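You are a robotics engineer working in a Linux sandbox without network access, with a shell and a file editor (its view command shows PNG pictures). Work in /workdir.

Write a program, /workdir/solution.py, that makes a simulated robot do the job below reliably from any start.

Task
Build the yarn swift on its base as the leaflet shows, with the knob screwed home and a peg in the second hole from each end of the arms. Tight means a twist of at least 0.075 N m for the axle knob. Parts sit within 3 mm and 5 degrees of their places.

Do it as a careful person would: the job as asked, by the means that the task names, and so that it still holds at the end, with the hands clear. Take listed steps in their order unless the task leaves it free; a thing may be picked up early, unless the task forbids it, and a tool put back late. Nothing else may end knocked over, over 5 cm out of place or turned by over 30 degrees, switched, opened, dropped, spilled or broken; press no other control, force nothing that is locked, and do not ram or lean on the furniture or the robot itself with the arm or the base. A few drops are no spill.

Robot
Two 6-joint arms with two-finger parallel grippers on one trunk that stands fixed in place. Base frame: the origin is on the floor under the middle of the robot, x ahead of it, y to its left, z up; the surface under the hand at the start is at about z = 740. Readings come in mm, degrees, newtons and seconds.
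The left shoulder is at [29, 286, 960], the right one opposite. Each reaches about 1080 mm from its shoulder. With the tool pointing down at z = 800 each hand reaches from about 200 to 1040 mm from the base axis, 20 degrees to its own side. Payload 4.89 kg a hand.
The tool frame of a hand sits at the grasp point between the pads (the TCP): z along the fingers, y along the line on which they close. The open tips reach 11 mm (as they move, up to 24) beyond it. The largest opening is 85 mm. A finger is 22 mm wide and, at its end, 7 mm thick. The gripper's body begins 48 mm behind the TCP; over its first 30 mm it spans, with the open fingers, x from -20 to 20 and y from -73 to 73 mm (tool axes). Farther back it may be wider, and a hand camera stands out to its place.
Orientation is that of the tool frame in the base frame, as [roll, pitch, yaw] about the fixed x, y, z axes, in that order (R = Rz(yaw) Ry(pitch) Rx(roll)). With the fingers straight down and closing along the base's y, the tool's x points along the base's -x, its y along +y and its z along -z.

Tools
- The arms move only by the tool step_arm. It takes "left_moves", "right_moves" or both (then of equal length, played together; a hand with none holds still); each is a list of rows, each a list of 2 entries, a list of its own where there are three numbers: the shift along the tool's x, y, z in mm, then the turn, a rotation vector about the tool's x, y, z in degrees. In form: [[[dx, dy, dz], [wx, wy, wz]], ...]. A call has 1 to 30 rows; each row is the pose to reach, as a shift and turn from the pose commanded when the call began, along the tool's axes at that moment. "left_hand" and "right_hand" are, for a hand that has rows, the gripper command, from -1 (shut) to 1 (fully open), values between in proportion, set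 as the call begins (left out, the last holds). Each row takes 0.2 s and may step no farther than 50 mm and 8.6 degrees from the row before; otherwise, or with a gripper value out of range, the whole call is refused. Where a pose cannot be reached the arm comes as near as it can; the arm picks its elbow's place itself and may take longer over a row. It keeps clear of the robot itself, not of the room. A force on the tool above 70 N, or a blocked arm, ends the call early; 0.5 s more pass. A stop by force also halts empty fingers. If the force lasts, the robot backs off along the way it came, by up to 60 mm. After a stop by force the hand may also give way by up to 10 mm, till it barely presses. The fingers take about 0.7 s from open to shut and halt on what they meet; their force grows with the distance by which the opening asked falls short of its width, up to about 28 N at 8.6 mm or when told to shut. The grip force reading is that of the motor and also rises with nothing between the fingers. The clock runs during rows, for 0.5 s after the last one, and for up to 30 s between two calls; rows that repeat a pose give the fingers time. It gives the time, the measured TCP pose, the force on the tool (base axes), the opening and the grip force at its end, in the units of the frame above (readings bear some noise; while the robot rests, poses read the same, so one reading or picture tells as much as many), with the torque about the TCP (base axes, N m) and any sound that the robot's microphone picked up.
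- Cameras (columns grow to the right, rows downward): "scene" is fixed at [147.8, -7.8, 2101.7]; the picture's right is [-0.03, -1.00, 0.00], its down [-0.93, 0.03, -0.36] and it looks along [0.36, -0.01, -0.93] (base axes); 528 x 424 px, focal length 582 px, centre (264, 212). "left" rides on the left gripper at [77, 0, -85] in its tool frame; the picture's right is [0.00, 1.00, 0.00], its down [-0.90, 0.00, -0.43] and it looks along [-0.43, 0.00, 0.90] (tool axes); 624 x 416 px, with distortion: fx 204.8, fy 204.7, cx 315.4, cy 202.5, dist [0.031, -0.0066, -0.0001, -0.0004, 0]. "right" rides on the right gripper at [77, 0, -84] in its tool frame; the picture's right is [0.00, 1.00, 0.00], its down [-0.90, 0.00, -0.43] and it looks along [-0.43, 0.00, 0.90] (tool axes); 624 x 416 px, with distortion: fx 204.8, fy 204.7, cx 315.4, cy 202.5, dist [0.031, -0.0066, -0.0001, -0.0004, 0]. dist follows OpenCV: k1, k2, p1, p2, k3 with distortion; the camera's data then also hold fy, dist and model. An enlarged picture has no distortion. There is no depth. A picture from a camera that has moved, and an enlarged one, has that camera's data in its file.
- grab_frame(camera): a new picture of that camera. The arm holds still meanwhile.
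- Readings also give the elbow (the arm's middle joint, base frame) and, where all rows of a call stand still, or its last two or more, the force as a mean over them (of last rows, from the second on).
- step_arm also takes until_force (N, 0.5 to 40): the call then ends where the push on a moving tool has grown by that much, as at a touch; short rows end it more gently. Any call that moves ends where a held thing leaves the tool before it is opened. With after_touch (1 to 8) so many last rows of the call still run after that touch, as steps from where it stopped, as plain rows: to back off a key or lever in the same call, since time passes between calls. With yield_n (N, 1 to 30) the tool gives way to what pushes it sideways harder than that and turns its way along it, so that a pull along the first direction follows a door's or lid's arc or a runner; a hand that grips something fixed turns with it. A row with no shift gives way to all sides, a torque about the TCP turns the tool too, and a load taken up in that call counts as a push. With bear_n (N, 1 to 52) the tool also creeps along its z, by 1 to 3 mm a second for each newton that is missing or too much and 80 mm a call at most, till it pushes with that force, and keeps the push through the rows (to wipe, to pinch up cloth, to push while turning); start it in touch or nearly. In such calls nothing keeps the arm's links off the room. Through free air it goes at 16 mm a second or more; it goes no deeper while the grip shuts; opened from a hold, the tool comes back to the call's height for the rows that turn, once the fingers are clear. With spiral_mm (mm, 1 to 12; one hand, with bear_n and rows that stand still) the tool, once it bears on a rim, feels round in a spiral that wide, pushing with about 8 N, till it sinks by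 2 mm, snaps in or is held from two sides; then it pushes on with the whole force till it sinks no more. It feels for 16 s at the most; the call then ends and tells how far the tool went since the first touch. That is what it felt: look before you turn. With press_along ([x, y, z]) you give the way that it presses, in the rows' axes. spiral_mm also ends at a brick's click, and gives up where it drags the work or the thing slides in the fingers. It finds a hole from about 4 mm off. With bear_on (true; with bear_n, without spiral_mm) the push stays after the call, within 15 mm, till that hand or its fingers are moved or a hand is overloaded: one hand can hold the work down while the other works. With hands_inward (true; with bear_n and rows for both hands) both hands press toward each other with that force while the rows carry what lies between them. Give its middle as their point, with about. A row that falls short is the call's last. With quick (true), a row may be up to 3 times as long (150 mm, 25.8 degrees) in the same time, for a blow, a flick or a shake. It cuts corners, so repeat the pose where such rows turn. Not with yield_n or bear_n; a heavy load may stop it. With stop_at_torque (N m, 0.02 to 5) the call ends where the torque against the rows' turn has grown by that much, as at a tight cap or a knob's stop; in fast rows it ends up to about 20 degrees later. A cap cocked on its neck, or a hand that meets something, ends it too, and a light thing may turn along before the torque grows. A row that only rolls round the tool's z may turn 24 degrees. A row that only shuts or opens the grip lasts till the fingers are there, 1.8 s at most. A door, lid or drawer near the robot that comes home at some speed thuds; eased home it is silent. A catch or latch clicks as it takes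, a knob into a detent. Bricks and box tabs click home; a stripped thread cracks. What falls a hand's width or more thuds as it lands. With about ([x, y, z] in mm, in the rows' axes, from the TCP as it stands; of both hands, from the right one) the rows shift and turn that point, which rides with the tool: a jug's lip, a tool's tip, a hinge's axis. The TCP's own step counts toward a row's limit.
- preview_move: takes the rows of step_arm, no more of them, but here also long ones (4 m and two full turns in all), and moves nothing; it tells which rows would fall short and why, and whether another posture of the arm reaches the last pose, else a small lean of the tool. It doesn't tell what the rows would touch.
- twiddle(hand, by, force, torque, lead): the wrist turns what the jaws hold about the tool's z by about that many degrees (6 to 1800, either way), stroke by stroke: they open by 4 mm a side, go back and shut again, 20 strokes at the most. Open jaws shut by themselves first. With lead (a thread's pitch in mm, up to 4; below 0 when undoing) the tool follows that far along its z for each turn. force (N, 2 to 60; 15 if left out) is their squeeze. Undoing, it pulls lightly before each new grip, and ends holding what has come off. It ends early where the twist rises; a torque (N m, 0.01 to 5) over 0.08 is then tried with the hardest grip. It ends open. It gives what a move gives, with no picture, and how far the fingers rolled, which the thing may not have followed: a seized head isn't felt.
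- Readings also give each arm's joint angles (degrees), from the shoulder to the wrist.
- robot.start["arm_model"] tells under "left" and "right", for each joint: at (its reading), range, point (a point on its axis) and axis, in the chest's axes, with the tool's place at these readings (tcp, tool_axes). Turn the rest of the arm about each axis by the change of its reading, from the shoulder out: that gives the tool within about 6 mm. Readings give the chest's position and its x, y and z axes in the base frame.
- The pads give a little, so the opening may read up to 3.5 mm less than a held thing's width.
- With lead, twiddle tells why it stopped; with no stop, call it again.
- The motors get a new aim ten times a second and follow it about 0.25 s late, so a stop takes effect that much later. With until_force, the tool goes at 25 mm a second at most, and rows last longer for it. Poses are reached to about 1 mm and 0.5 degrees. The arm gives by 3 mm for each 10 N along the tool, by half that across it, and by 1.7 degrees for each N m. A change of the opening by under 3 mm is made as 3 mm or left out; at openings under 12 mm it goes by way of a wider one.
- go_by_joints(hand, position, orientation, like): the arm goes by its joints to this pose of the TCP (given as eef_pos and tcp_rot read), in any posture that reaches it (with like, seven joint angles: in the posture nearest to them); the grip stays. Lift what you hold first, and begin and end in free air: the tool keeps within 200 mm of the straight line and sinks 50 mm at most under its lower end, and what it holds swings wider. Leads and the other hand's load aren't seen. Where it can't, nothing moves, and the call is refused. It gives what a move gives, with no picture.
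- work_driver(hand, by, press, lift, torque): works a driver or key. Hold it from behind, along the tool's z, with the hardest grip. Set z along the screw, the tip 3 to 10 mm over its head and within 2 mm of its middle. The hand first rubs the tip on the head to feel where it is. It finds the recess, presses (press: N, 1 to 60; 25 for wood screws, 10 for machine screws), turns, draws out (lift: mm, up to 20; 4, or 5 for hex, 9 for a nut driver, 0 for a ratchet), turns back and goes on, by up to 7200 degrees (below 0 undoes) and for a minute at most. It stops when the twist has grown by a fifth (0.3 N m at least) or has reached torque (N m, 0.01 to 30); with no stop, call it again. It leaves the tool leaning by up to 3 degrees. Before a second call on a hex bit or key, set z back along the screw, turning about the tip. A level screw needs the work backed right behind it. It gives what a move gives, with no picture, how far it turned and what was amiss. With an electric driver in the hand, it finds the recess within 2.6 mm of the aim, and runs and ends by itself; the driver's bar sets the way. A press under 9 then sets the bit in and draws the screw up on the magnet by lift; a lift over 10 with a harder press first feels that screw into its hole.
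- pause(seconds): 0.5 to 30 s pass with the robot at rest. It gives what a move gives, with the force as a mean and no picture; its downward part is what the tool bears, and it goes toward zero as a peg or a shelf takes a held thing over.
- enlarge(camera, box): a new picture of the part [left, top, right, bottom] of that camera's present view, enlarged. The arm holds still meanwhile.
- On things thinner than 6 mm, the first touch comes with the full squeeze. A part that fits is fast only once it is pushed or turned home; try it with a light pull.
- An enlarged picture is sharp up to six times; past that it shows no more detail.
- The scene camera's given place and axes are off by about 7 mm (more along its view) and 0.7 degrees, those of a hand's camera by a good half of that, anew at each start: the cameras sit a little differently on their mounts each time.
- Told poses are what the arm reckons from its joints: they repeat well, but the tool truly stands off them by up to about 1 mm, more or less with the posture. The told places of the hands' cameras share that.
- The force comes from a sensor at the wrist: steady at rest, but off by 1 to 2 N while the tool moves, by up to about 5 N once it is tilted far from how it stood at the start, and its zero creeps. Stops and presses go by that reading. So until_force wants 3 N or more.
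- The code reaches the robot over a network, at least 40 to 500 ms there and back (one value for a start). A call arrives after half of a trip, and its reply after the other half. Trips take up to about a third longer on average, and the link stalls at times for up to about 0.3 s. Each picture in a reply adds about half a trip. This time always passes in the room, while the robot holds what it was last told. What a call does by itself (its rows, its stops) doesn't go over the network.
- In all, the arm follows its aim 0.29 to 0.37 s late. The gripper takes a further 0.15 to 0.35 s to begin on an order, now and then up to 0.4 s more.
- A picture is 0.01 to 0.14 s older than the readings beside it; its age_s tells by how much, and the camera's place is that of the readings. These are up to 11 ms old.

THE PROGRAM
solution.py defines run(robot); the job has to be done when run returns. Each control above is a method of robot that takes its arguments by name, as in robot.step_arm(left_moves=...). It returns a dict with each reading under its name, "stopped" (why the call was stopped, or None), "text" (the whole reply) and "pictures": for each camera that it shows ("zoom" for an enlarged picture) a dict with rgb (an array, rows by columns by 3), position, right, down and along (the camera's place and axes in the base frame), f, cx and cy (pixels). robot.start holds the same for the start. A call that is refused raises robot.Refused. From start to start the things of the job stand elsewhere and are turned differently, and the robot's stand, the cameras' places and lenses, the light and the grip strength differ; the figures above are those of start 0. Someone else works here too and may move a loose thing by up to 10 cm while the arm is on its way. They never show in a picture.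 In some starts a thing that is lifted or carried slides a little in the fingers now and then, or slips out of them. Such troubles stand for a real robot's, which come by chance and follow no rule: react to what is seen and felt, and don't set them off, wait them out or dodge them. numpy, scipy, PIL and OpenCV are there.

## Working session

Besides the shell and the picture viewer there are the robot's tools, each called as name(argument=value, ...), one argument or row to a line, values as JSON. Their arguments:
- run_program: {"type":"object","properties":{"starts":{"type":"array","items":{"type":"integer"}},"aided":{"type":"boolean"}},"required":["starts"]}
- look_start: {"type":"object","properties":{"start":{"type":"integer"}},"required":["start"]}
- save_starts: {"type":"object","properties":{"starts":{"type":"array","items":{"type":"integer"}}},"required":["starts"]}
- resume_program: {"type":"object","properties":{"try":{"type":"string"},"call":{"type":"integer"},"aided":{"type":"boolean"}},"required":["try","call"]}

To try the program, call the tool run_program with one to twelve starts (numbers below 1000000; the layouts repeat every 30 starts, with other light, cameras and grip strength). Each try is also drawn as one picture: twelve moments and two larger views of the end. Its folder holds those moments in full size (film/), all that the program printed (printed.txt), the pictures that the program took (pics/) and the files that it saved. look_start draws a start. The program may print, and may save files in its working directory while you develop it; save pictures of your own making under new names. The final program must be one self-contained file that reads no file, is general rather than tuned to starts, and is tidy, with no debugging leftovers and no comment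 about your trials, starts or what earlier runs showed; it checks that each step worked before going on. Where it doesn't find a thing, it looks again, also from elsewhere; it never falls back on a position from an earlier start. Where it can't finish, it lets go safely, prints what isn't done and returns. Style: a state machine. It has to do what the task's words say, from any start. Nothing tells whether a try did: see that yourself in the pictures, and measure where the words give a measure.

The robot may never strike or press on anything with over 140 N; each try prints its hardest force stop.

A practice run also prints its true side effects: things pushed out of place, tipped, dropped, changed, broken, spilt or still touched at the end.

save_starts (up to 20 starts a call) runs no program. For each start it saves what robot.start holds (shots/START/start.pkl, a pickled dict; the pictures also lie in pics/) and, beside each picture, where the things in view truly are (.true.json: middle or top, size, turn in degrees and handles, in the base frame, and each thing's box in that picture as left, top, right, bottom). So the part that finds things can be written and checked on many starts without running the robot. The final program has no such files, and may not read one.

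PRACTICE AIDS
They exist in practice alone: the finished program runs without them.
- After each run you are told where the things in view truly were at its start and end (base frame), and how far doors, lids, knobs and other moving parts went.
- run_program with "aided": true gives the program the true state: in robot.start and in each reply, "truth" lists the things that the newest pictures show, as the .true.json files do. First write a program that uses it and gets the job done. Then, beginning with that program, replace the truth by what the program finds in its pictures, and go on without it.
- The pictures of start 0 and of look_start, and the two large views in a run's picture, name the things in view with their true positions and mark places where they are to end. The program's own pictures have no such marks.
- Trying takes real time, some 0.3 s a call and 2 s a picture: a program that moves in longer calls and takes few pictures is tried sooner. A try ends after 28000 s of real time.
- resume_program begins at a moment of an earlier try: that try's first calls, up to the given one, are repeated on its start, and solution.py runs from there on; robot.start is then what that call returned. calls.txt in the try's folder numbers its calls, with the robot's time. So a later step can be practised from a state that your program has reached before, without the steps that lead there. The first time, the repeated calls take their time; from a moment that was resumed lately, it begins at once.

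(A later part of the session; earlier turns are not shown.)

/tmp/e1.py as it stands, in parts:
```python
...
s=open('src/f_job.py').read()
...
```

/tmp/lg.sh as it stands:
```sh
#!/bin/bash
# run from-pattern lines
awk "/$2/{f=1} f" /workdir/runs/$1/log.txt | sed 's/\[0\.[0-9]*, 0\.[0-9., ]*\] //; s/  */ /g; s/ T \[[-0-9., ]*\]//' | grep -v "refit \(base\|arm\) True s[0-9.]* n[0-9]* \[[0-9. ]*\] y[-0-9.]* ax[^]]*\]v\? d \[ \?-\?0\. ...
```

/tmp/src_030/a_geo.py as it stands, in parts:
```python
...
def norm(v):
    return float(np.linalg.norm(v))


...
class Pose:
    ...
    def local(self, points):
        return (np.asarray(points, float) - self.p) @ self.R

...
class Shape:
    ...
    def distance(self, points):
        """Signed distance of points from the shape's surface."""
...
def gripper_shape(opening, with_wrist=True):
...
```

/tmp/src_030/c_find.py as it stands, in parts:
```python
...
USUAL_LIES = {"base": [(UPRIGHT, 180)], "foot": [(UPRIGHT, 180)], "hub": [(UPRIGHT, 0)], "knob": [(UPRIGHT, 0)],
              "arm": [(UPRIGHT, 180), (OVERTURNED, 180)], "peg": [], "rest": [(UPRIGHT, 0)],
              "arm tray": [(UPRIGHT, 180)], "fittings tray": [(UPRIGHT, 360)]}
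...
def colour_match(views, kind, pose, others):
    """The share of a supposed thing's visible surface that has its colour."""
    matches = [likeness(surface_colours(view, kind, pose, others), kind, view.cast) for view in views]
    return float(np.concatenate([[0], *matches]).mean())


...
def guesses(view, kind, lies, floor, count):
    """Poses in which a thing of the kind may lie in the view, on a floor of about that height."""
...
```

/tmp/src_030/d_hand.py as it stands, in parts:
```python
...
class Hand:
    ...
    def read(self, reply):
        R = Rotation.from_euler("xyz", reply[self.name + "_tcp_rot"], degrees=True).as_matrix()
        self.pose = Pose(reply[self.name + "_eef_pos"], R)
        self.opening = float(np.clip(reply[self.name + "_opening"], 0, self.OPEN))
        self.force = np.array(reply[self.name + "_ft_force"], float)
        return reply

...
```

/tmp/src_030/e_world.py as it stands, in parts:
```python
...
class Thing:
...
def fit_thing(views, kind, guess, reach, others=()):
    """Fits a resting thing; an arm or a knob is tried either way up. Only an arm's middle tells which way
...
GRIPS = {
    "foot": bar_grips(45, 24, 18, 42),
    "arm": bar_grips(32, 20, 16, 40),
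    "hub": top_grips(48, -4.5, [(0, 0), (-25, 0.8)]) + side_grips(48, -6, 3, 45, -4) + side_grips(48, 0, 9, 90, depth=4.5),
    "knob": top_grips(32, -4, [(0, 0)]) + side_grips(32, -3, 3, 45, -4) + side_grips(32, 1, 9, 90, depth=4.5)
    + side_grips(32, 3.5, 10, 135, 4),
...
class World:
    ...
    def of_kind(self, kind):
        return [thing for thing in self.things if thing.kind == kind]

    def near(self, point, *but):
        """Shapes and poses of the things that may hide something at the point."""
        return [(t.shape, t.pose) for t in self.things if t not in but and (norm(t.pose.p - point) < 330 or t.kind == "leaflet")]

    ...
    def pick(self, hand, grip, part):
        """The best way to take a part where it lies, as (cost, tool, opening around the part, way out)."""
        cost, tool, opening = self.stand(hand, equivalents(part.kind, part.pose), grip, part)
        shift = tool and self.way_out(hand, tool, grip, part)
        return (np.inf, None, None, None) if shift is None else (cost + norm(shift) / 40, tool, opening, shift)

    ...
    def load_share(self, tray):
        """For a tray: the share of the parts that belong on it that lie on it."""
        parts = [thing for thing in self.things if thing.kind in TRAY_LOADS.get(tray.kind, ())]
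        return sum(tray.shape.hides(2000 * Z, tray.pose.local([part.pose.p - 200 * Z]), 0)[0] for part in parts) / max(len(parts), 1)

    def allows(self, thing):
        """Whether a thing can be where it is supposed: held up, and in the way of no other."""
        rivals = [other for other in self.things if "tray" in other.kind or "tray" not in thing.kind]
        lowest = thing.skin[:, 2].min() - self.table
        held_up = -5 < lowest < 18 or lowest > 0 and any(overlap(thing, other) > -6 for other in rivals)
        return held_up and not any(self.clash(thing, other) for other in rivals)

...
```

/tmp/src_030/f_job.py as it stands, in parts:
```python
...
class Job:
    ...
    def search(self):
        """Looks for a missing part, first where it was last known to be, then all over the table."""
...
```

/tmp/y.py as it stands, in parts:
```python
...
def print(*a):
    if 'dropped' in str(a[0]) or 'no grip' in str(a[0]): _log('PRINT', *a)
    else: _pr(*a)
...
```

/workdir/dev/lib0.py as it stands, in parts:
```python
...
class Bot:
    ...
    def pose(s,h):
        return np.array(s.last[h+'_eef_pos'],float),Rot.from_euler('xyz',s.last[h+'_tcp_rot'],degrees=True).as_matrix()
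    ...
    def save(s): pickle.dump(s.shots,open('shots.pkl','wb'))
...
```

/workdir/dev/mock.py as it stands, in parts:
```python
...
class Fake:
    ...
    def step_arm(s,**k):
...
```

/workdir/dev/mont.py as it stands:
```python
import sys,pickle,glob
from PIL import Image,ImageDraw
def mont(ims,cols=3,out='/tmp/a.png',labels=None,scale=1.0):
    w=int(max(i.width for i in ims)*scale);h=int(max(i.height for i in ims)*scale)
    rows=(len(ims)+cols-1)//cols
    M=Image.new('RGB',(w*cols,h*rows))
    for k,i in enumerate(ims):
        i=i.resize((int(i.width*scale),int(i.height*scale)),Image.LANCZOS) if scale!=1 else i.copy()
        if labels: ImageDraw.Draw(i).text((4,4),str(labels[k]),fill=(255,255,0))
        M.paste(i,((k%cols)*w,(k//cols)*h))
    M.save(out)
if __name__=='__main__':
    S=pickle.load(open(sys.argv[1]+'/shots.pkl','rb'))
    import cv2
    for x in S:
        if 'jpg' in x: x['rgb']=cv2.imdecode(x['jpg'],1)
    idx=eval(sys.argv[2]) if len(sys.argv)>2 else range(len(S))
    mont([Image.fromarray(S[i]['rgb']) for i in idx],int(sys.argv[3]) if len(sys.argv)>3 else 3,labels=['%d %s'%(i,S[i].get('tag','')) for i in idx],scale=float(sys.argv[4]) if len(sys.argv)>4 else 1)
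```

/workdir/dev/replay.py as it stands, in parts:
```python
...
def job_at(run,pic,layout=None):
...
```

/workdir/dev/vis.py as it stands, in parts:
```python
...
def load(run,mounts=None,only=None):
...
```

```bash
cd /workdir && cat > /tmp/t3.py <<'EOF'
import glob,re,json,numpy as np
def truth(L):
    for f in glob.glob('shots/%d/pics/*.true.json'%L):
        d=json.load(open(f))
        for t in (d if isinstance(d,list) else d['things']):
            if t['name']=='fittings board': return t['centre'],t['yaw']
    return ([782,-220,754],-90) if L==15 else None
for r in sorted(glob.glob('runs/02[5-9]_*')+glob.glob('runs/030_*')):
    try: s=open(r+'/log.txt').read()
    except Exception: continue
    m=re.search(r'fittings tray \[([^\]]*)\] y([-0-9.]+)',s); T=truth(int(r.split('start')[1])%30)
    if not m: print(r,'none'); continue
    p=np.array(m[1].split(),float); 
    d=p-T[0]; y=(float(m[2])-T[1]-90+180)%360-180
    print(r[5:],np.round(d,0),round(y),'<<<<' if abs(y)>4 or np.hypot(*d[:2])>5 else '',end=' | ')
EOF
python /tmp/t3.py; cat src/c_find.py
```

```text
025_start60 [ 1.  0. -6.] 0  | 026_start102 [ 1.  0. -5.] 0  | 026_start105 [-1.  0. -4.] 0  | 026_start90 [-0.  0. -5.] 0  | 026_start91 [-1. -1. -5.] 0  | 026_start93 [ 0.  1. -4.] 0  | 026_start95 [-0. -0. -5.] 0  | 026_start98 [ 1. -0. -4.] 0  | 026_start99 [ 1. -0. -5.] 1  | 027_start121 [-1.  1. -6.] 1  | 027_start122 [-0. -0. -5.] 0  | 027_start123 [-1.  0. -5.] 0  | 027_start124 [ 0.  1. -5.] 0  | 027_start125 [ 0. -1. -5.] 0  | 027_start127 [ 0.  0. -5.] 0  | 027_start128 [-0.  1. -5.] 0  | 027_start129 [-1.  0. -5.] 0  | 027_start130 [ 1. -1. -5.] 0  | 027_start131 [-1.  0. -5.] 0  | 

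# ---------------------------------------------------------------- finding things

TABLE = 740.0
# Hues, as log ratios of red to green and of green to blue, and how widely they scatter.
COLOURS = {"base": (0.29, 0.22, 0.12), "foot": (0.31, 0.24, 0.12), "hub": (0.31, 0.24, 0.12), "arm": (0.18, 0.34, 0.11),
           "knob": (0.29, 1.05, 0.28), "peg": (0.52, 0.58, 0.14), "rest": (0.02, 0.05, 0.09),
           "arm tray": (0.14, 0.3, 0.12), "fittings tray": (0.14, 0.3, 0.12), "leaflet": (0.06, 0.08, 0.12)}

UPRIGHT, OVERTURNED, ON_SIDE, LYING, LEANING = np.eye(3), turn(X, 180), turn(X, 90), turn(Y, 90), turn(Y, -60)
# The ways a thing can lie, each with the turn after which it looks the same again (0: any turn).
USUAL_LIES = {"base": [(UPRIGHT, 180)], "foot": [(UPRIGHT, 180)], "hub": [(UPRIGHT, 0)], "knob": [(UPRIGHT, 0)],
              "arm": [(UPRIGHT, 180), (OVERTURNED, 180)], "peg": [], "rest": [(UPRIGHT, 0)],
              "arm tray": [(UPRIGHT, 180)], "fittings tray": [(UPRIGHT, 360)]}
ROLLED = [(turn(X, angle), 360) for angle in (45, 90, 135)]
FALLEN_LIES = {"foot": [(OVERTURNED, 180), *ROLLED], "hub": [(LYING, 180)], "arm": ROLLED,
               "knob": [(OVERTURNED, 0), (turn(Y, 50), 360), (LYING, 360)], "peg": [(LYING, 360)], "rest": [(LYING, 180)]}
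ASKEW = [turn(heading(angle), tilt) for tilt in (10, 20, 30) for angle in range(0, 360, 600 // tilt)]


def likeness(rgb, kind, cast):
    """How much each colour is like that of the kind, from 0 to 1; the brighter channels may be clipped."""
    red, green, blue = np.moveaxis(np.log(rgb + 10), -1, 0)
    warm, yellow = (float(part) for part in COLOURS[kind][:2] + cast)
    white = float(np.log(265))
    level = np.minimum(blue, white + 0.35 - warm - yellow)
    due_green, due_red = np.minimum(level + yellow, white), np.minimum(level + yellow + warm, white)
    miss = (red - green - due_red + due_green) ** 2 + (green - blue - due_green + level) ** 2
    return np.exp(-0.5 * miss / COLOURS[kind][2] ** 2)


def surface_colours(view, kind, pose, others=()):
    """The colours that a view shows where a supposed thing is."""
    skin = SHAPES[kind].skin
    points = pose(skin[::1 + len(skin) // 300] * 0.93)
    pixels = view.project(points[view.shows(points, others)])
    return view.sample(view.rgb, pixels[None])[0] if len(pixels) else np.zeros((0, 3))


def colour_match(views, kind, pose, others):
    """The share of a supposed thing's visible surface that has its colour."""
    matches = [likeness(surface_colours(view, kind, pose, others), kind, view.cast) for view in views]
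    return float(np.concatenate([[0], *matches]).mean())


def colour_cast(views, kind, pose):
    """How far the hue that the views give to a known thing is off its true one."""
    levels = np.log(np.concatenate([surface_colours(view, kind, pose) for view in views]) + 10)
    return np.median(-np.diff(levels), axis=0) - COLOURS[kind][:2]


class Template:
    """What a thing shows from straight above: edge points with their normals, and points of its face."""

    def __init__(self, shape, lie):
        eye = lie.T @ (3000 * Z)
        points, tangents = shape.outline(eye)
        seen = ~shape.hides(eye, points + 2.5 * unit(eye), -0.3)
        points, tangents = points[seen] @ lie.T, tangents[seen] @ lie.T
        level = np.abs(tangents[:, 2]) < 0.9
        pick = np.random.default_rng(0).permutation(np.flatnonzero(level))[:90]
        self.points, self.normals = points[pick] * FLAT, np.degrees(np.arctan2(tangents[pick, 0], -tangents[pick, 1]))
        self.height = float(np.median(points[pick, 2]))
        self.depth = -float((shape.skin @ lie.T)[:, 2].min())
        self.radius = float(np.linalg.norm(self.points, axis=1).max())
        spots = np.random.default_rng(0).uniform(self.points.min(axis=0), self.points.max(axis=0), (200, 3)) - 200 * Z
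        self.face = spots[shape.hides(eye, spots * [0.93, 0.93, 1] @ lie, -2.5)][:24] * FLAT * 0.9


class Plan:
    """A picture redrawn as the view from straight above of the level plane at a height."""

    PITCH, CELLS, BINS = 2.5, 400, 8

    @classmethod
    def corner_for(cls, view, height):
        sight = view.ray(view.centre)
        middle = view.camera.p + sight * min((height - view.camera.p[2]) / min(sight[2], -0.1), 450)
        return middle * FLAT - FLAT * cls.PITCH * cls.CELLS / 2 + height * Z

    @classmethod
    def redraw(cls, view, corner, fineness):
        lens = np.array([[view.f, 0, view.centre[0]], [0, view.f, view.centre[1]], [0, 0, 1]])
        pitch = cls.PITCH / fineness
        warp = lens @ view.camera.R.T @ np.column_stack([pitch * X, pitch * Y, corner - view.camera.p])
        return cv2.warpPerspective(view.rgb, warp, (fineness * cls.CELLS,) * 2, flags=cv2.INTER_LINEAR | cv2.WARP_INVERSE_MAP)

    @classmethod
    def peaks(cls, scores, corner, least, count):
        """The highest peaks of a map of scores, as (point, cell)."""
        cells = zip(*np.nonzero((scores == cv2.dilate(scores, np.ones((11, 11)))) & (scores > least)))
        return [(corner + cls.PITCH * np.array([column, row, 0]), (row, column))
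                for row, column in sorted(cells, key=lambda cell: -scores[cell])[:count]]

    @classmethod
    def gather(cls, layers, points):
        """For every cell: the mean of the layers at the given offsets from it."""
        n = cls.CELLS
        total = np.zeros((n, n), np.float32)
        for layer, (x, y) in zip(layers, np.rint(points[:, :2] / cls.PITCH).astype(int)):
            total[max(-y, 0):n - max(y, 0), max(-x, 0):n - max(x, 0)] += layer[max(y, 0):n + min(y, 0), max(x, 0):n + min(x, 0)]
        return total / len(points)

    def __init__(self, view, height, kind):
        self.corner = self.corner_for(view, height)
        rgb = self.redraw(view, self.corner, 2)
        tone = cv2.GaussianBlur(np.log(rgb + 40), (0, 0), 0.7)
        dx, dy = cv2.Sobel(tone, -1, 1, 0) / 8, cv2.Sobel(tone, -1, 0, 1) / 8
        xx, xy, yy = (np.einsum("ijk,ijk->ij", a, b) for a, b in ((dx, dx), (dx, dy), (dy, dy)))
        energy = xx + yy + 1e-9
        strength = energy / (energy + 0.03 ** 2)
        self.edges = []
        for k in range(self.BINS):
            c, s = map(float, heading(180 * k / self.BINS)[:2])
            share = (c * c * xx + 2 * c * s * xy + s * s * yy) / energy
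            self.edges.append(np.ascontiguousarray(cv2.dilate(strength * (share * share) ** 2, np.ones((3, 3)))[::2, ::2]))
        self.colour = likeness(rgb[::2, ::2], kind, view.cast)

    def matches(self, template, period, count):
        """The best places for the template, as (point, yaw)."""
        best, yaws = np.zeros((2, self.CELLS, self.CELLS), np.float32)
        for yaw in np.arange(0, max(period, 1), min(np.degrees(5 / template.radius), 12)):
            R = turn(Z, yaw).T
            bins = np.rint((template.normals + yaw) * self.BINS / 180).astype(int) % self.BINS
            score = self.gather([self.edges[k] for k in bins], template.points @ R)
            score *= 0.3 + 0.7 * self.gather(itertools.repeat(self.colour), template.face @ R)
            yaws[score > best] = yaw
            best = np.maximum(best, score)
        return [(point, yaws[cell]) for point, cell in self.peaks(best, self.corner, 0.22, count)]


def guesses(view, kind, lies, floor, count):
    """Poses in which a thing of the kind may lie in the view, on a floor of about that height."""
    for lie, period in lies:
        template = Template(SHAPES[kind], lie)
        plan = Plan(view, floor + template.depth + template.height, kind)
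        for point, yaw in plan.matches(template, period, count):
            yield Pose(point - template.height * Z, turn(Z, yaw) @ lie)


def standing_pegs(views, lies, floor, count):
    """Poses in which pegs may stand in holes at that height: lines that have their colour all the way up."""
    corner, heights = Plan.corner_for(views[0], floor + 39), np.linspace(-36, 52, 9)
    layers = [np.mean([likeness(Plan.redraw(view, corner + z * Z, 1), "peg", view.cast) for view in views], axis=0) for z in heights]
    layers = [cv2.GaussianBlur(layer, (0, 0), 1.5) - cv2.blur(layer, (21, 21)) for layer in layers]
    votes = np.array([Plan.gather(layers, np.outer(heights, lie[:, 2] / lie[2, 2])) for lie in lies])
    for point, (row, column) in Plan.peaks(votes.max(axis=0), corner, 0.12, count):
        lie = lies[votes[:, row, column].argmax()]
        yield Pose(point + 60 * (1 - lie[2, 2]) * lie[:, 2], lie)Traceback (most recent call last):
  File "/tmp/t3.py", line 14, in <module>
    d=p-T[0]; y=(float(m[2])-T[1]-90+180)%360-180
        ~^^^
TypeError: 'NoneType' object is not subscriptable
```

```bash
cd /workdir && sed -i "s/    if not m: print(r,'none'); continue/    if not m or not T: print(r,'none',end=' | '); continue/; s/02\[5-9\]/02[7-9]/; s/    return (\[782,-220,754\],-90) if L==15 else None/    return {15:([782,-220,754],-90),13:([768,-221,754],-86),14:([692,-191,754],-94)}.get(L)/" /tmp/t3.py && python /tmp/t3.py | tr '|' '\n' | grep "<<<\|none"; python /tmp/t3.py | tr '|' '\n' | wc -l; cat dev/vis.py | head -60
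```

```text
 030_start216 [-6. -0. -5.] -180 <<<< 
 030_start225 [-49.  -1.  -4.] 0 <<<< 
48
import sys,pickle,glob,time
sys.path.insert(0,'/workdir/dev')
from mont import mont
from PIL import Image
for f in sorted(glob.glob('/workdir/src/*.py')): exec(compile(open(f).read(),f,'exec'))
np.set_printoptions(precision=2,suppress=True,linewidth=200)
def load(run,mounts=None,only=None):
    S=pickle.load(open(glob.glob('/workdir/runs/%s*/shots.pkl'%run)[0],'rb'))
    mounts=mounts or {'left':Pose(),'right':Pose()}
    V=[]
    for i,s in enumerate(S):
        if s['hand']=='scene' or (only is not None and i not in only): V.append(None);continue
        if 'jpg' in s: s['rgb']=cv2.imdecode(s['jpg'],1)
        v=View(s,Pose(*s['pose']),s.get('opening',85),Pose(*s['mount']) if 'mount' in s else mounts[s['hand']],np.array(s.get('cast',np.zeros(2))));v.tool=Pose(*s['pose']);v.s=s;v.tag=s['tag'];v.truth=s.get('truth');v.hand=s['hand']
        V.append(v)
    return V,mounts
def overlay(v,items,k=2,crop=None,others=()):
    im=cv2.resize(np.clip(v.rgb,0,255).astype(np.uint8),None,fx=k,fy=k,interpolation=cv2.INTER_CUBIC)
    allp=[]
    for shape,pose in items:
        s=EdgeSearch(v,shape,pose,1.5,others)
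        if not len(s.points): continue
        g,w=s.misfit(pose,0.3)
        for p,ww in zip((s.pixels+0.5)*k-0.5,w):
            cv2.circle(im,(int(round(p[0]*16)),int(round(p[1]*16))),20,(0,255,0) if ww>0.4 else (255,0,0),-1,cv2.LINE_AA,4);allp.append(p)
    im=Image.fromarray(im)
    if crop is not None:
        P,w,h=crop;c=(v.project(np.array(P,float))+0.5)*k
        im=im.crop((int(c[0]-w/2),int(c[1]-h/2),int(c[0]+w/2),int(c[1]+h/2)))
    return im
def ps(p): return '%s yaw %.2f ax %s'%(p.p,p.yaw,np.degrees(p.axis[:2]))
```

```bash
cd /workdir && cat > /tmp/t4.py <<'EOF'
for f in ('vis','scene','replay'): exec(open('dev/%s.py'%f).read())
ims=[]
for run in ('030_start216','030_start225'):
    S=pickle.load(open('runs/%s/shots.pkl'%run,'rb'))
    idx=[i for i,s in enumerate(S) if 'take_stock' in s['tag']][:4]
    V,_=load(run,only=idx); J=job_at(run,idx[-1]+1); W=J.world
    W.things=[t for t in W.things if t.kind!='fittings tray']
    views=[V[i] for i in idx[:2]]
    print(run,idx,views[0].cast)
    for view in views:
        for g in guesses(view,'fittings tray',USUAL_LIES['fittings tray'],W.table,3):
            others=W.near(g.p); fit=fit_thing(views,'fittings tray',g,5,others); c=colour_match(views,'fittings tray',fit.pose,others); t=Thing('fittings tray',fit.pose)
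            print('  ',ps(g),'->',ps(fit.pose),'%.2f n%d c%.2f share %.2f'%(fit.score,fit.points,c,W.load_share(t)),W.allows(t))
    ims+= [Image.fromarray(np.clip(v.rgb,0,255).astype(np.uint8)) for v in views]
mont(ims,2)
EOF
python /tmp/t4.py
```

```text
030_start216 [13, 14, 15, 16] [-0.09 -0.05]
   [ 610.72 -408.71  748.21] yaw -176.74 ax [0. 0.] -> [ 609.88 -411.45  749.43] yaw -174.75 ax [-0.05  0.01] 0.53 n479 c0.86 share 0.90 True
   [ 580.72 -411.21  748.21] yaw 3.11 ax [0. 0.] -> [ 575.64 -414.61  749.15] yaw 5.25 ax [-0.03  0.01] 0.51 n486 c0.81 share 0.90 True
   [ 563.22 -413.71  748.21] yaw 6.21 ax [0. 0.] -> [ 567.98 -415.31  749.09] yaw 5.20 ax [-0.02 -0.02] 0.48 n478 c0.82 share 0.90 True
   [ 611.57 -405.44  748.21] yaw -176.74 ax [0. 0.] -> [ 612.63 -407.79  750.67] yaw -176.29 ax [2.18 3.15] 0.38 n489 c0.86 share 1.00 False
   [ 581.57 -412.94  748.21] yaw 4.66 ax [0. 0.] -> [ 575.65 -414.61  749.14] yaw 5.25 ax [-0.03  0.01] 0.51 n486 c0.81 share 0.90 True
   [ 561.57 -417.94  748.21] yaw -175.18 ax [0. 0.] -> [ 561.54 -415.87  748.59] yaw -174.73 ax [ 0.02 -0.  ] 0.55 n376 c0.78 share 0.50 True
030_start225 [13, 14, 15, 16] [0.02 0.05]
   [ 779.7  -218.92  748.01] yaw 0.00 ax [0. 0.] -> [ 780.94 -221.07  749.32] yaw 0.39 ax [-0.06 -0.03] 0.70 n490 c0.74 share 1.00 True
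   [ 732.2  -221.42  748.01] yaw 0.00 ax [0. 0.] -> [ 732.69 -221.35  749.64] yaw 0.37 ax [-0.12 -0.04] 0.51 n478 c0.69 share 1.00 True
   [ 837.2  -218.92  748.01] yaw 0.00 ax [0. 0.] -> [ 831.29 -220.68  749.48] yaw 0.38 ax [-0.   -0.02] 0.48 n385 c0.63 share 1.00 True
   [ 777.41 -221.05  748.01] yaw 0.00 ax [0. 0.] -> [ 780.94 -221.07  749.32] yaw 0.39 ax [-0.06 -0.03] 0.70 n490 c0.74 share 1.00 True
   [ 729.91 -221.05  748.01] yaw 0.00 ax [0. 0.] -> [ 732.69 -221.35  749.64] yaw 0.37 ax [-0.12 -0.04] 0.51 n478 c0.69 share 1.00 True
   [ 832.41 -218.55  748.01] yaw 0.00 ax [0. 0.] -> [ 831.27 -220.68  749.48] yaw 0.38 ax [-0.   -0.02] 0.48 n385 c0.63 share 1.00 True
```

View /tmp/a.png

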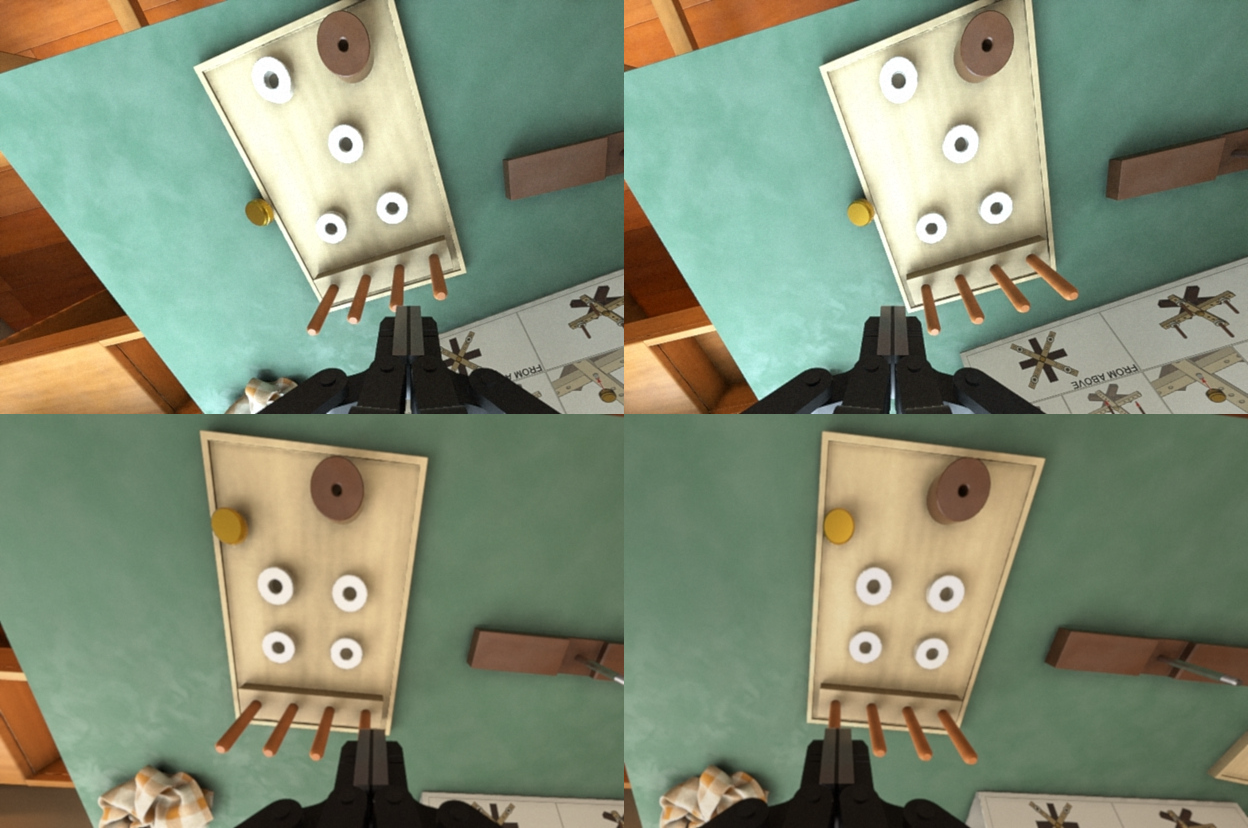

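```bash
cd /workdir && /tmp/lg.sh 030_start223 "== yarn rest 2 choose" 140 | grep "plan\|step_arm\|refit rest" | cut -c1-150 | tail -n +8 | head -40; cat > /tmp/t4.py <<'EOF'
for f in ('vis','scene','replay'): exec(open('dev/%s.py'%f).read())
J=job_at('030_start223',141); W=J.world; h=J.hands[1]
part=min(W.of_kind('rest'),key=lambda t:norm(t.pose.p-[767,-230,756]))
for t in W.things: print('  ',t.kind,ps(t.pose))
c,tool,op,_=W.pick(h,GRIPS['rest'][3],part); print(c,ps(tool),op)
pts=tool(gripper_shape(op).skin)
for t in W.things:
    d=t.shape.distance(t.pose.local(pts)); 
    if d.min()<15: print(t.kind,t.pose.p,d.min(),tool.local(pts[d.argmin()]))
V,_=load('030_start223',only=[139,141]); mont([Image.fromarray(np.clip(V[i].rgb,0,255).astype(np.uint8)) for i in (139,141)],2)
EOF
python /tmp/t4.py
```

```text
[428 1071s] plan right rest [ 767.8 -230.39 756.38] y0.9 ax[-0. 0.] grip 3
[430 1076s] refit rest True s0.81 n158 [ 766. -229.97 755.6 ] y0.9 ax[0.2 0. ] d [-1.8 0.42 -0.79] T[-3. 0. 0.6] y-74.0 t0
[431 1080s] . step_arm {'until_force': 7} [752.0, -227.5, 783.6] F [-0.2, 0.0, 1.8] T op 56.4 stopped in row 10 (right hand): the force on the tool ch
[443 1109s] refit rest True s0.79 n376 [ 767.71 -230.42 755.94] y0.8 ax[-0. 0.] d [ 1.7 -0.46 0.34] T[-1.3 -0.4 0.9] y-74.0 t0
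[443 1109s] plan right rest [ 767.71 -230.42 755.94] y0.8 ax[-0. 0.] grip 3
[445 1114s] refit rest True s0.81 n158 [ 766.42 -230.36 755.37] y0.8 ax[0.1 0. ] d [-1.29 0.06 -0.57] T[-2.6 -0.4 0.4] y-74.0 t0
[446 1118s] . step_arm {'until_force': 7} [751.6, -228.1, 783.6] F op 56.8 stopped in row 11 (right hand): the force on the tool change 
[458 1148s] refit rest True s0.79 n377 [ 767.71 -230.42 756.05] y2.5 ax[-0. 0.] d [ 1.29 -0.06 0.68] T[-1.3 -0.4 1. ] y-74.0 t0
[458 1148s] plan right rest [ 767.71 -230.42 756.05] y2.5 ax[-0. 0.] grip 3
[460 1153s] refit rest True s0.81 n158 [ 766.4 -230.22 755.41] y2.6 ax[0.1 0. ] d [-1.3 0.2 -0.63] T[-2.6 -0.2 0.4] y-74.0 t0
[461 1157s] . step_arm {'until_force': 7} [751.2, -228.2, 784.0] F op 56.8 stopped in row 11 (right hand): the force on the tool change 
[473 1186s] refit rest True s0.79 n376 [ 767.56 -230.3 756.1 ] y0.9 ax[-0. 0.] d [ 1.16 -0.08 0.68] T[-1.4 -0.3 1.1] y-74.0 t0
[473 1186s] plan right rest [ 767.56 -230.3 756.1 ] y0.9 ax[-0. 0.] grip 3
[475 1191s] refit rest True s0.80 n159 [ 766.4 -230.17 755.49] y0.9 ax[0.1 0. ] d [-1.17 0.13 -0.61] T[-2.6 -0.2 0.5] y-74.0 t0
[476 1195s] . step_arm {'until_force': 7} [751.6, -228.5, 783.6] F [-0.4, 0.0, 0.5] op 56.8 stopped in row 10 (right hand): the force on the tool chan
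[488 1223s] refit rest True s0.78 n376 [ 767.69 -230.5 756.14] y-0.2 ax[-0. 0.] d [ 1.3 -0.33 0.65] T[-1.3 -0.5 1.1] y-74.0 t0
[488 1223s] plan right rest [ 767.69 -230.5 756.14] y-0.2 ax[-0. 0.] grip 3
[490 1228s] refit rest True s0.81 n158 [ 765.98 -230.12 755.38] y-0.2 ax[0.1 0. ] d [-1.72 0.38 -0.76] T[-3. -0.1 0.4] y-74.0 t0
[491 1232s] . step_arm {'until_force': 7} [752.8, -226.7, 783.6] F op 56.8 stopped in row 10 (right hand): the force on the tool change 
[503 1260s] refit rest True s0.78 n376 [ 767.71 -230.42 756.06] y-0.1 ax[-0. 0.] d [ 1.73 -0.3 0.68] T[-1.3 -0.4 1.1] y-74.0 t0
[503 1260s] plan right rest [ 767.71 -230.42 756.06] y-0.1 ax[-0. 0.] grip 3
[505 1266s] refit rest True s0.82 n157 [ 766.26 -229.82 755.41] y-0.1 ax[0.1 0. ] d [-1.45 0.6 -0.65] T[-2.7 0.2 0.4] y-74.0 t0
[506 1270s] . step_arm {'until_force': 7} [753.6, -225.5, 783.5] F [-0.1, -0.3, 0.6] op 55.6 stopped in row 11 (right hand): the force on the tool cha
[518 1298s] refit rest True s0.78 n376 [ 767.69 -230.45 755.91] y-0.3 ax[-0. 0.] d [ 1.43 -0.63 0.5 ] T[-1.3 -0.5 0.9] y-74.0 t0
[518 1298s] plan right rest [ 767.69 -230.45 755.91] y-0.3 ax[-0. 0.] grip 3
[520 1303s] refit rest True s0.83 n158 [ 766.92 -229.94 755.46] y-0.3 ax[0. 0.] d [-0.77 0.51 -0.45] T[-2.1 0.1 0.5] y-74.0 t0
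[521 1307s] . step_arm {'until_force': 7} [754.0, -224.8, 783.8] F [-0.2, -0.7, -0.6] op 55.9 stopped in row 11 (right hand): the force on the tool ch
[533 1334s] refit rest True s0.79 n376 [ 767.78 -230.52 756.11] y-0.3 ax[-0. 0.] d [ 0.86 -0.58 0.65] T[-1.2 -0.5 1.1] y-74.0 t0
[533 1334s] plan right rest [ 767.78 -230.52 756.11] y-0.3 ax[-0. 0.] grip 3
[535 1340s] refit rest True s0.81 n158 [ 766.11 -230.26 755.42] y-0.3 ax[0.1 0. ] d [-1.67 0.26 -0.68] T[-2.9 -0.3 0.4] y-74.0 t0
[536 1344s] . step_arm {'until_force': 7} [755.5, -229.0, 776.5] F [-0.2, 0.0, -0.2] op 55.9 
[548 1369s] . step_arm {'until_force': 5} [881.3, 5.3, 843.6] F [-0.3, 0.1, 2.9] op 37.2 
[555 1383s] refit rest True s0.72 n288 [892.32 10.27 826.92] y2.2 ax[-0. -0.] d [0.12 2.44 0.71] T[-1.7 0.3 0.9] y-56.0 t0
[559 1393s] refit rest True s0.78 n376 [ 806.05 -245.94 755.87] y-1.7 ax[0. 0.] d [0.1 0.23 0.36] T[-1. 0.1 0.9] y85.0 t0
[559 1393s] plan right rest [ 806.05 -245.94 755.87] y-1.7 ax[0. 0.] grip 3
[561 1401s] refit rest True s0.81 n158 [ 805.2 -246.89 755.47] y-1.7 ax[0. 0.] d [-0.85 -0.95 -0.4 ] T[-1.8 -0.9 0.5] y85.0 t0
[562 1404s] . step_arm {'until_force': 7} [794.7, -248.4, 776.4] F [-0.8, 0.4, -0.3] op 55.9 
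   base [801.38 100.69 751.75] yaw 89.63 ax [-0.01 -0.05]
   leaflet [1041.42   92.75  739.92] yaw -20.40 ax [-46.64  16.95]
   foot [801.37 100.63 752.22] yaw 179.48 ax [0. 0.]
   arm [801.37 100.63 809.22] yaw 134.38 ax [-0. -0.]
   arm [801.37 100.63 809.22] yaw -135.40 ax [-0.  0.]
   hub [801.37 100.63 781.72] yaw 90.36 ax [-0. -0.]
   peg [710.45 193.54 858.22] yaw -7.13 ax [-0.04 -0.14]
   peg [708.8    9.35 858.22] yaw -0.53 ax [-0.01 -0.03]
   peg [893.94 191.9  858.22] yaw 0.60 ax [-0.09 -0.14]
   peg [892.3    7.72 858.22] yaw -0.48 ax [-0.01 -0.07]
   rest [ 803.11 -178.33  755.98] yaw 0.01 ax [-0.02 -0.01]
   rest [893.99 191.98 826.22] yaw -0.46 ax [ 0. -0.]
   rest [ 805.95 -246.18  755.51] yaw 0.01 ax [-0.02 -0.  ]
   arm tray [804.71 434.37 748.86] yaw 5.03 ax [ 0.02 -0.05]
   fittings tray [ 765.95 -220.72  749.32] yaw 3.84 ax [-0.09 -0.05]
   knob [801.37 100.63 830.22] yaw 89.04 ax [-0. -0.]
   rest [ 767.8  -230.39  756.38] yaw 0.90 ax [-0.  0.]
0.7046439142106843 [ 757.25 -229.17  776.64] yaw 173.45 ax [38.09 -4.37] 56
rest [ 803.11 -178.33  755.98] 10.949511044528784 [-11.    35.    19.53]
fittings tray [ 765.95 -220.72  749.32] 5.42616868701145 [11.   35.   19.53]
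rest [ 767.8  -230.39  756.38] 9.01194040641749 [ 2.2  28.   19.53]
```

View /tmp/a.png

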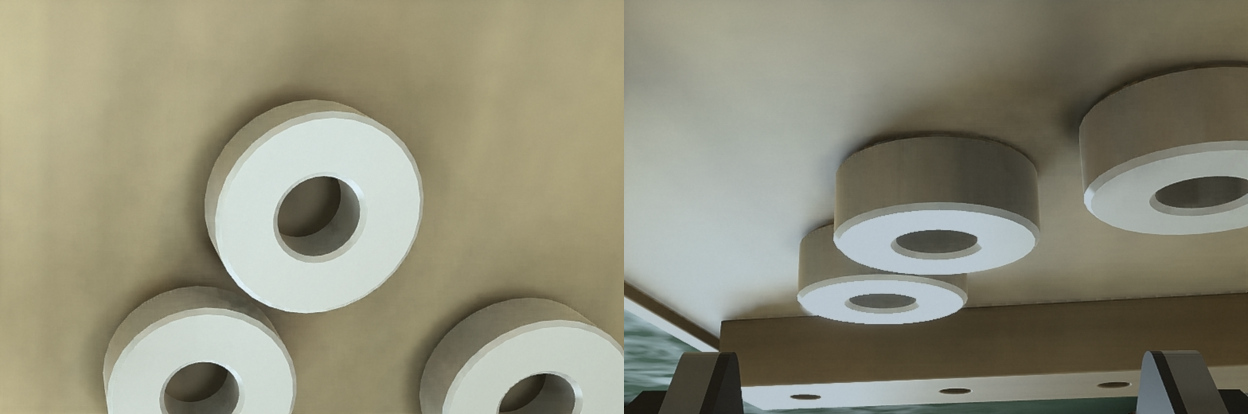

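```bash
cd /workdir && grep -c "met something" runs/0{26,27,28,29,30}_*/log.txt | grep -v ":0"; grep -B3 "met something" runs/0{26,27,28,29}_*/log.txt | grep "step_arm" | cut -c1-220 | head; ls runs/030_start223 runs/030_start223/film | head -40; sed -n '428,433p' runs/030_start223/calls.txt | cut -c1-700
```

```text
runs/030_start223/log.txt:7
runs/030_start223:
calls.txt
film
film.png
log.txt
pics
printed.txt
shots.pkl
solution.py

runs/030_start223/film:
00_0s.png
01_42s.png
02_81s.png
03_178s.png
04_248s.png
05_347s.png
06_484s.png
07_793s.png
08_1034s.png
09_1295s.png
10_1525s.png
11_1712s.png
428 1071.3 s enlarge
429 1076.5 s step_arm
430 1076.8 s enlarge
431 1079.9 s step_arm
432 1082.3 s pause
433 1084.1 s step_arm
```

```bash
cd /workdir && cat > solution.py <<'EOF'
import numpy as np
from PIL import Image
def run(robot):
    s=robot.start; print({k:v for k,v in s.items() if k.startswith('right')})
    for k in range(9):
        d=[25,6,3,2,2,2,2,2,2][k]
        r=robot.step_arm(right_moves=[[[0,0,d*(i+1)/3],[0,0,0]] for i in range(3)]+[[[0,0,d],[0,0,0]]]*2)
        print(r['right_eef_pos'],r['right_ft_force'],r['right_wrist_torque'],r['stopped'])
        if np.linalg.norm(r['right_ft_force'])>7: break
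    r=robot.enlarge(camera='scene',box=[280,150,480,310]); Image.fromarray(r['pictures']['zoom']['rgb']).save('z.png')
EOF
```

```text
(no output)
```

resume_program(
  try="030_start223",
  call=430,
)

```text
start 223: the program ran to its end; ended at 1092 s after 8 calls; force stops 0; side effects: sw rest is still touched; picture: runs/031_start223/film.png
truly, at the start (base frame, mm): cross foot middle [780.0, 333.0, 762.0], turned -6.0 degrees; swift hub middle [664.0, -234.0, 765.0], turned 79.0 degrees; swift arm middle [805.0, 438.0, 758.0], turned 5.0 degrees; swift arm middle [799.0, 500.0, 758.0], turned 5.0 degrees; skein peg middle [878.0, -144.0, 807.0], turned -86.0 degrees; yarn rest middle [707.0, -160.0, 755.0], turned -172.0 degrees; skein peg middle [881.0, -190.0, 807.0], turned -86.0 degrees; yarn rest middle [742.0, -262.0, 755.0], turned -86.0 degrees; skein peg middle [884.0, -236.0, 807.0], turned -86.0 degrees; yarn rest middle [805.0, -178.0, 755.0], turned -86.0 degrees; skein peg middle [887.0, -282.0, 807.0], turned -86.0 degrees; yarn rest middle [807.0, -246.0, 755.0], turned 85.0 degrees; axle knob middle [658.0, -309.0, 758.0], turned -176.0 degrees; fittings board middle [768.0, -221.0, 754.0], turned -86.0 degrees; arm board middle [805.0, 433.0, 746.0], turned -85.0 degrees; swift base middle [802.0, 100.0, 786.0], turned -90.0 degrees
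truly, at the end (base frame, mm): cross foot middle [802.0, 101.0, 752.0], turned 0.0 degrees; swift arm middle [802.0, 101.0, 809.0], turned -46.0 degrees; swift arm middle [802.0, 101.0, 809.0], turned 45.0 degrees; skein peg middle [895.0, 192.0, 858.0], turned -57.0 degrees; yarn rest middle [895.0, 192.0, 826.0], turned -161.0 degrees; skein peg middle [710.0, 10.0, 858.0], turned -57.0 degrees; yarn rest middle [769.0, -230.0, 755.0], turned -74.0 degrees; skein peg middle [712.0, 194.0, 858.0], turned -56.0 degrees; yarn rest middle [754.0, -185.0, 755.0], turned -83.0 degrees; skein peg middle [894.0, 8.0, 858.0], turned -56.0 degrees; yarn rest middle [807.0, -246.0, 755.0], turned 85.0 degrees; axle knob middle [802.0, 101.0, 830.0], turned -119.0 degrees; fittings board middle [768.0, -221.0, 754.0], turned -86.0 degrees; swift base middle [802.0, 101.0, 786.0], turned -90.0 degrees; towel middle [1111.0, -462.0, 760.0], its own corners [[1165.0, -548.0, 741.0], [1160.0, -450.0, 741.0], [1072.0, -395.0, 741.0], [1044.0, -466.0, 741.0]], 17% lying open
{'right_eef_pos': [727.9, -225.9, 810.0], 'right_tcp_rot': [179.8, 42.2, 173.4], 'right_ft_force': [-0.4, -0.3, -0.9], 'right_wrist_torque': [0.01, -0.05, 0.02], 'right_opening': 56.4, 'right_finger_force': 0.0, 'right_joint angles': [8.6, 42.1, 0.0, 111.8, 195.2, 99.9, 11.4], 'right_elbow': [341.0, -370.0, 1275.1]}
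[744.4, -227.8, 791.0] [-0.5, 0.0, -0.8] [0.0, -0.05, 0.03] None
[748.8, -228.2, 787.2] [-0.2, -0.1, 0.1] [0.01, 0.07, -0.01] None
[750.4, -228.0, 785.1] [-0.1, 0.0, -0.6] [-0.03, 0.01, 0.0] None
[751.3, -227.9, 783.6] [0.0, -0.1, 1.5] [0.03, -0.01, -0.02] None
[752.5, -228.1, 783.4] [-1.5, 0.2, 4.5] [0.18, 0.01, 0.07] None
[753.4, -228.2, 783.1] [-2.5, -0.2, 6.4] [0.24, -0.02, 0.12] None
[755.2, -227.7, 783.2] [-2.3, 0.0, 8.1] [0.3, 0.01, 0.14] None
```

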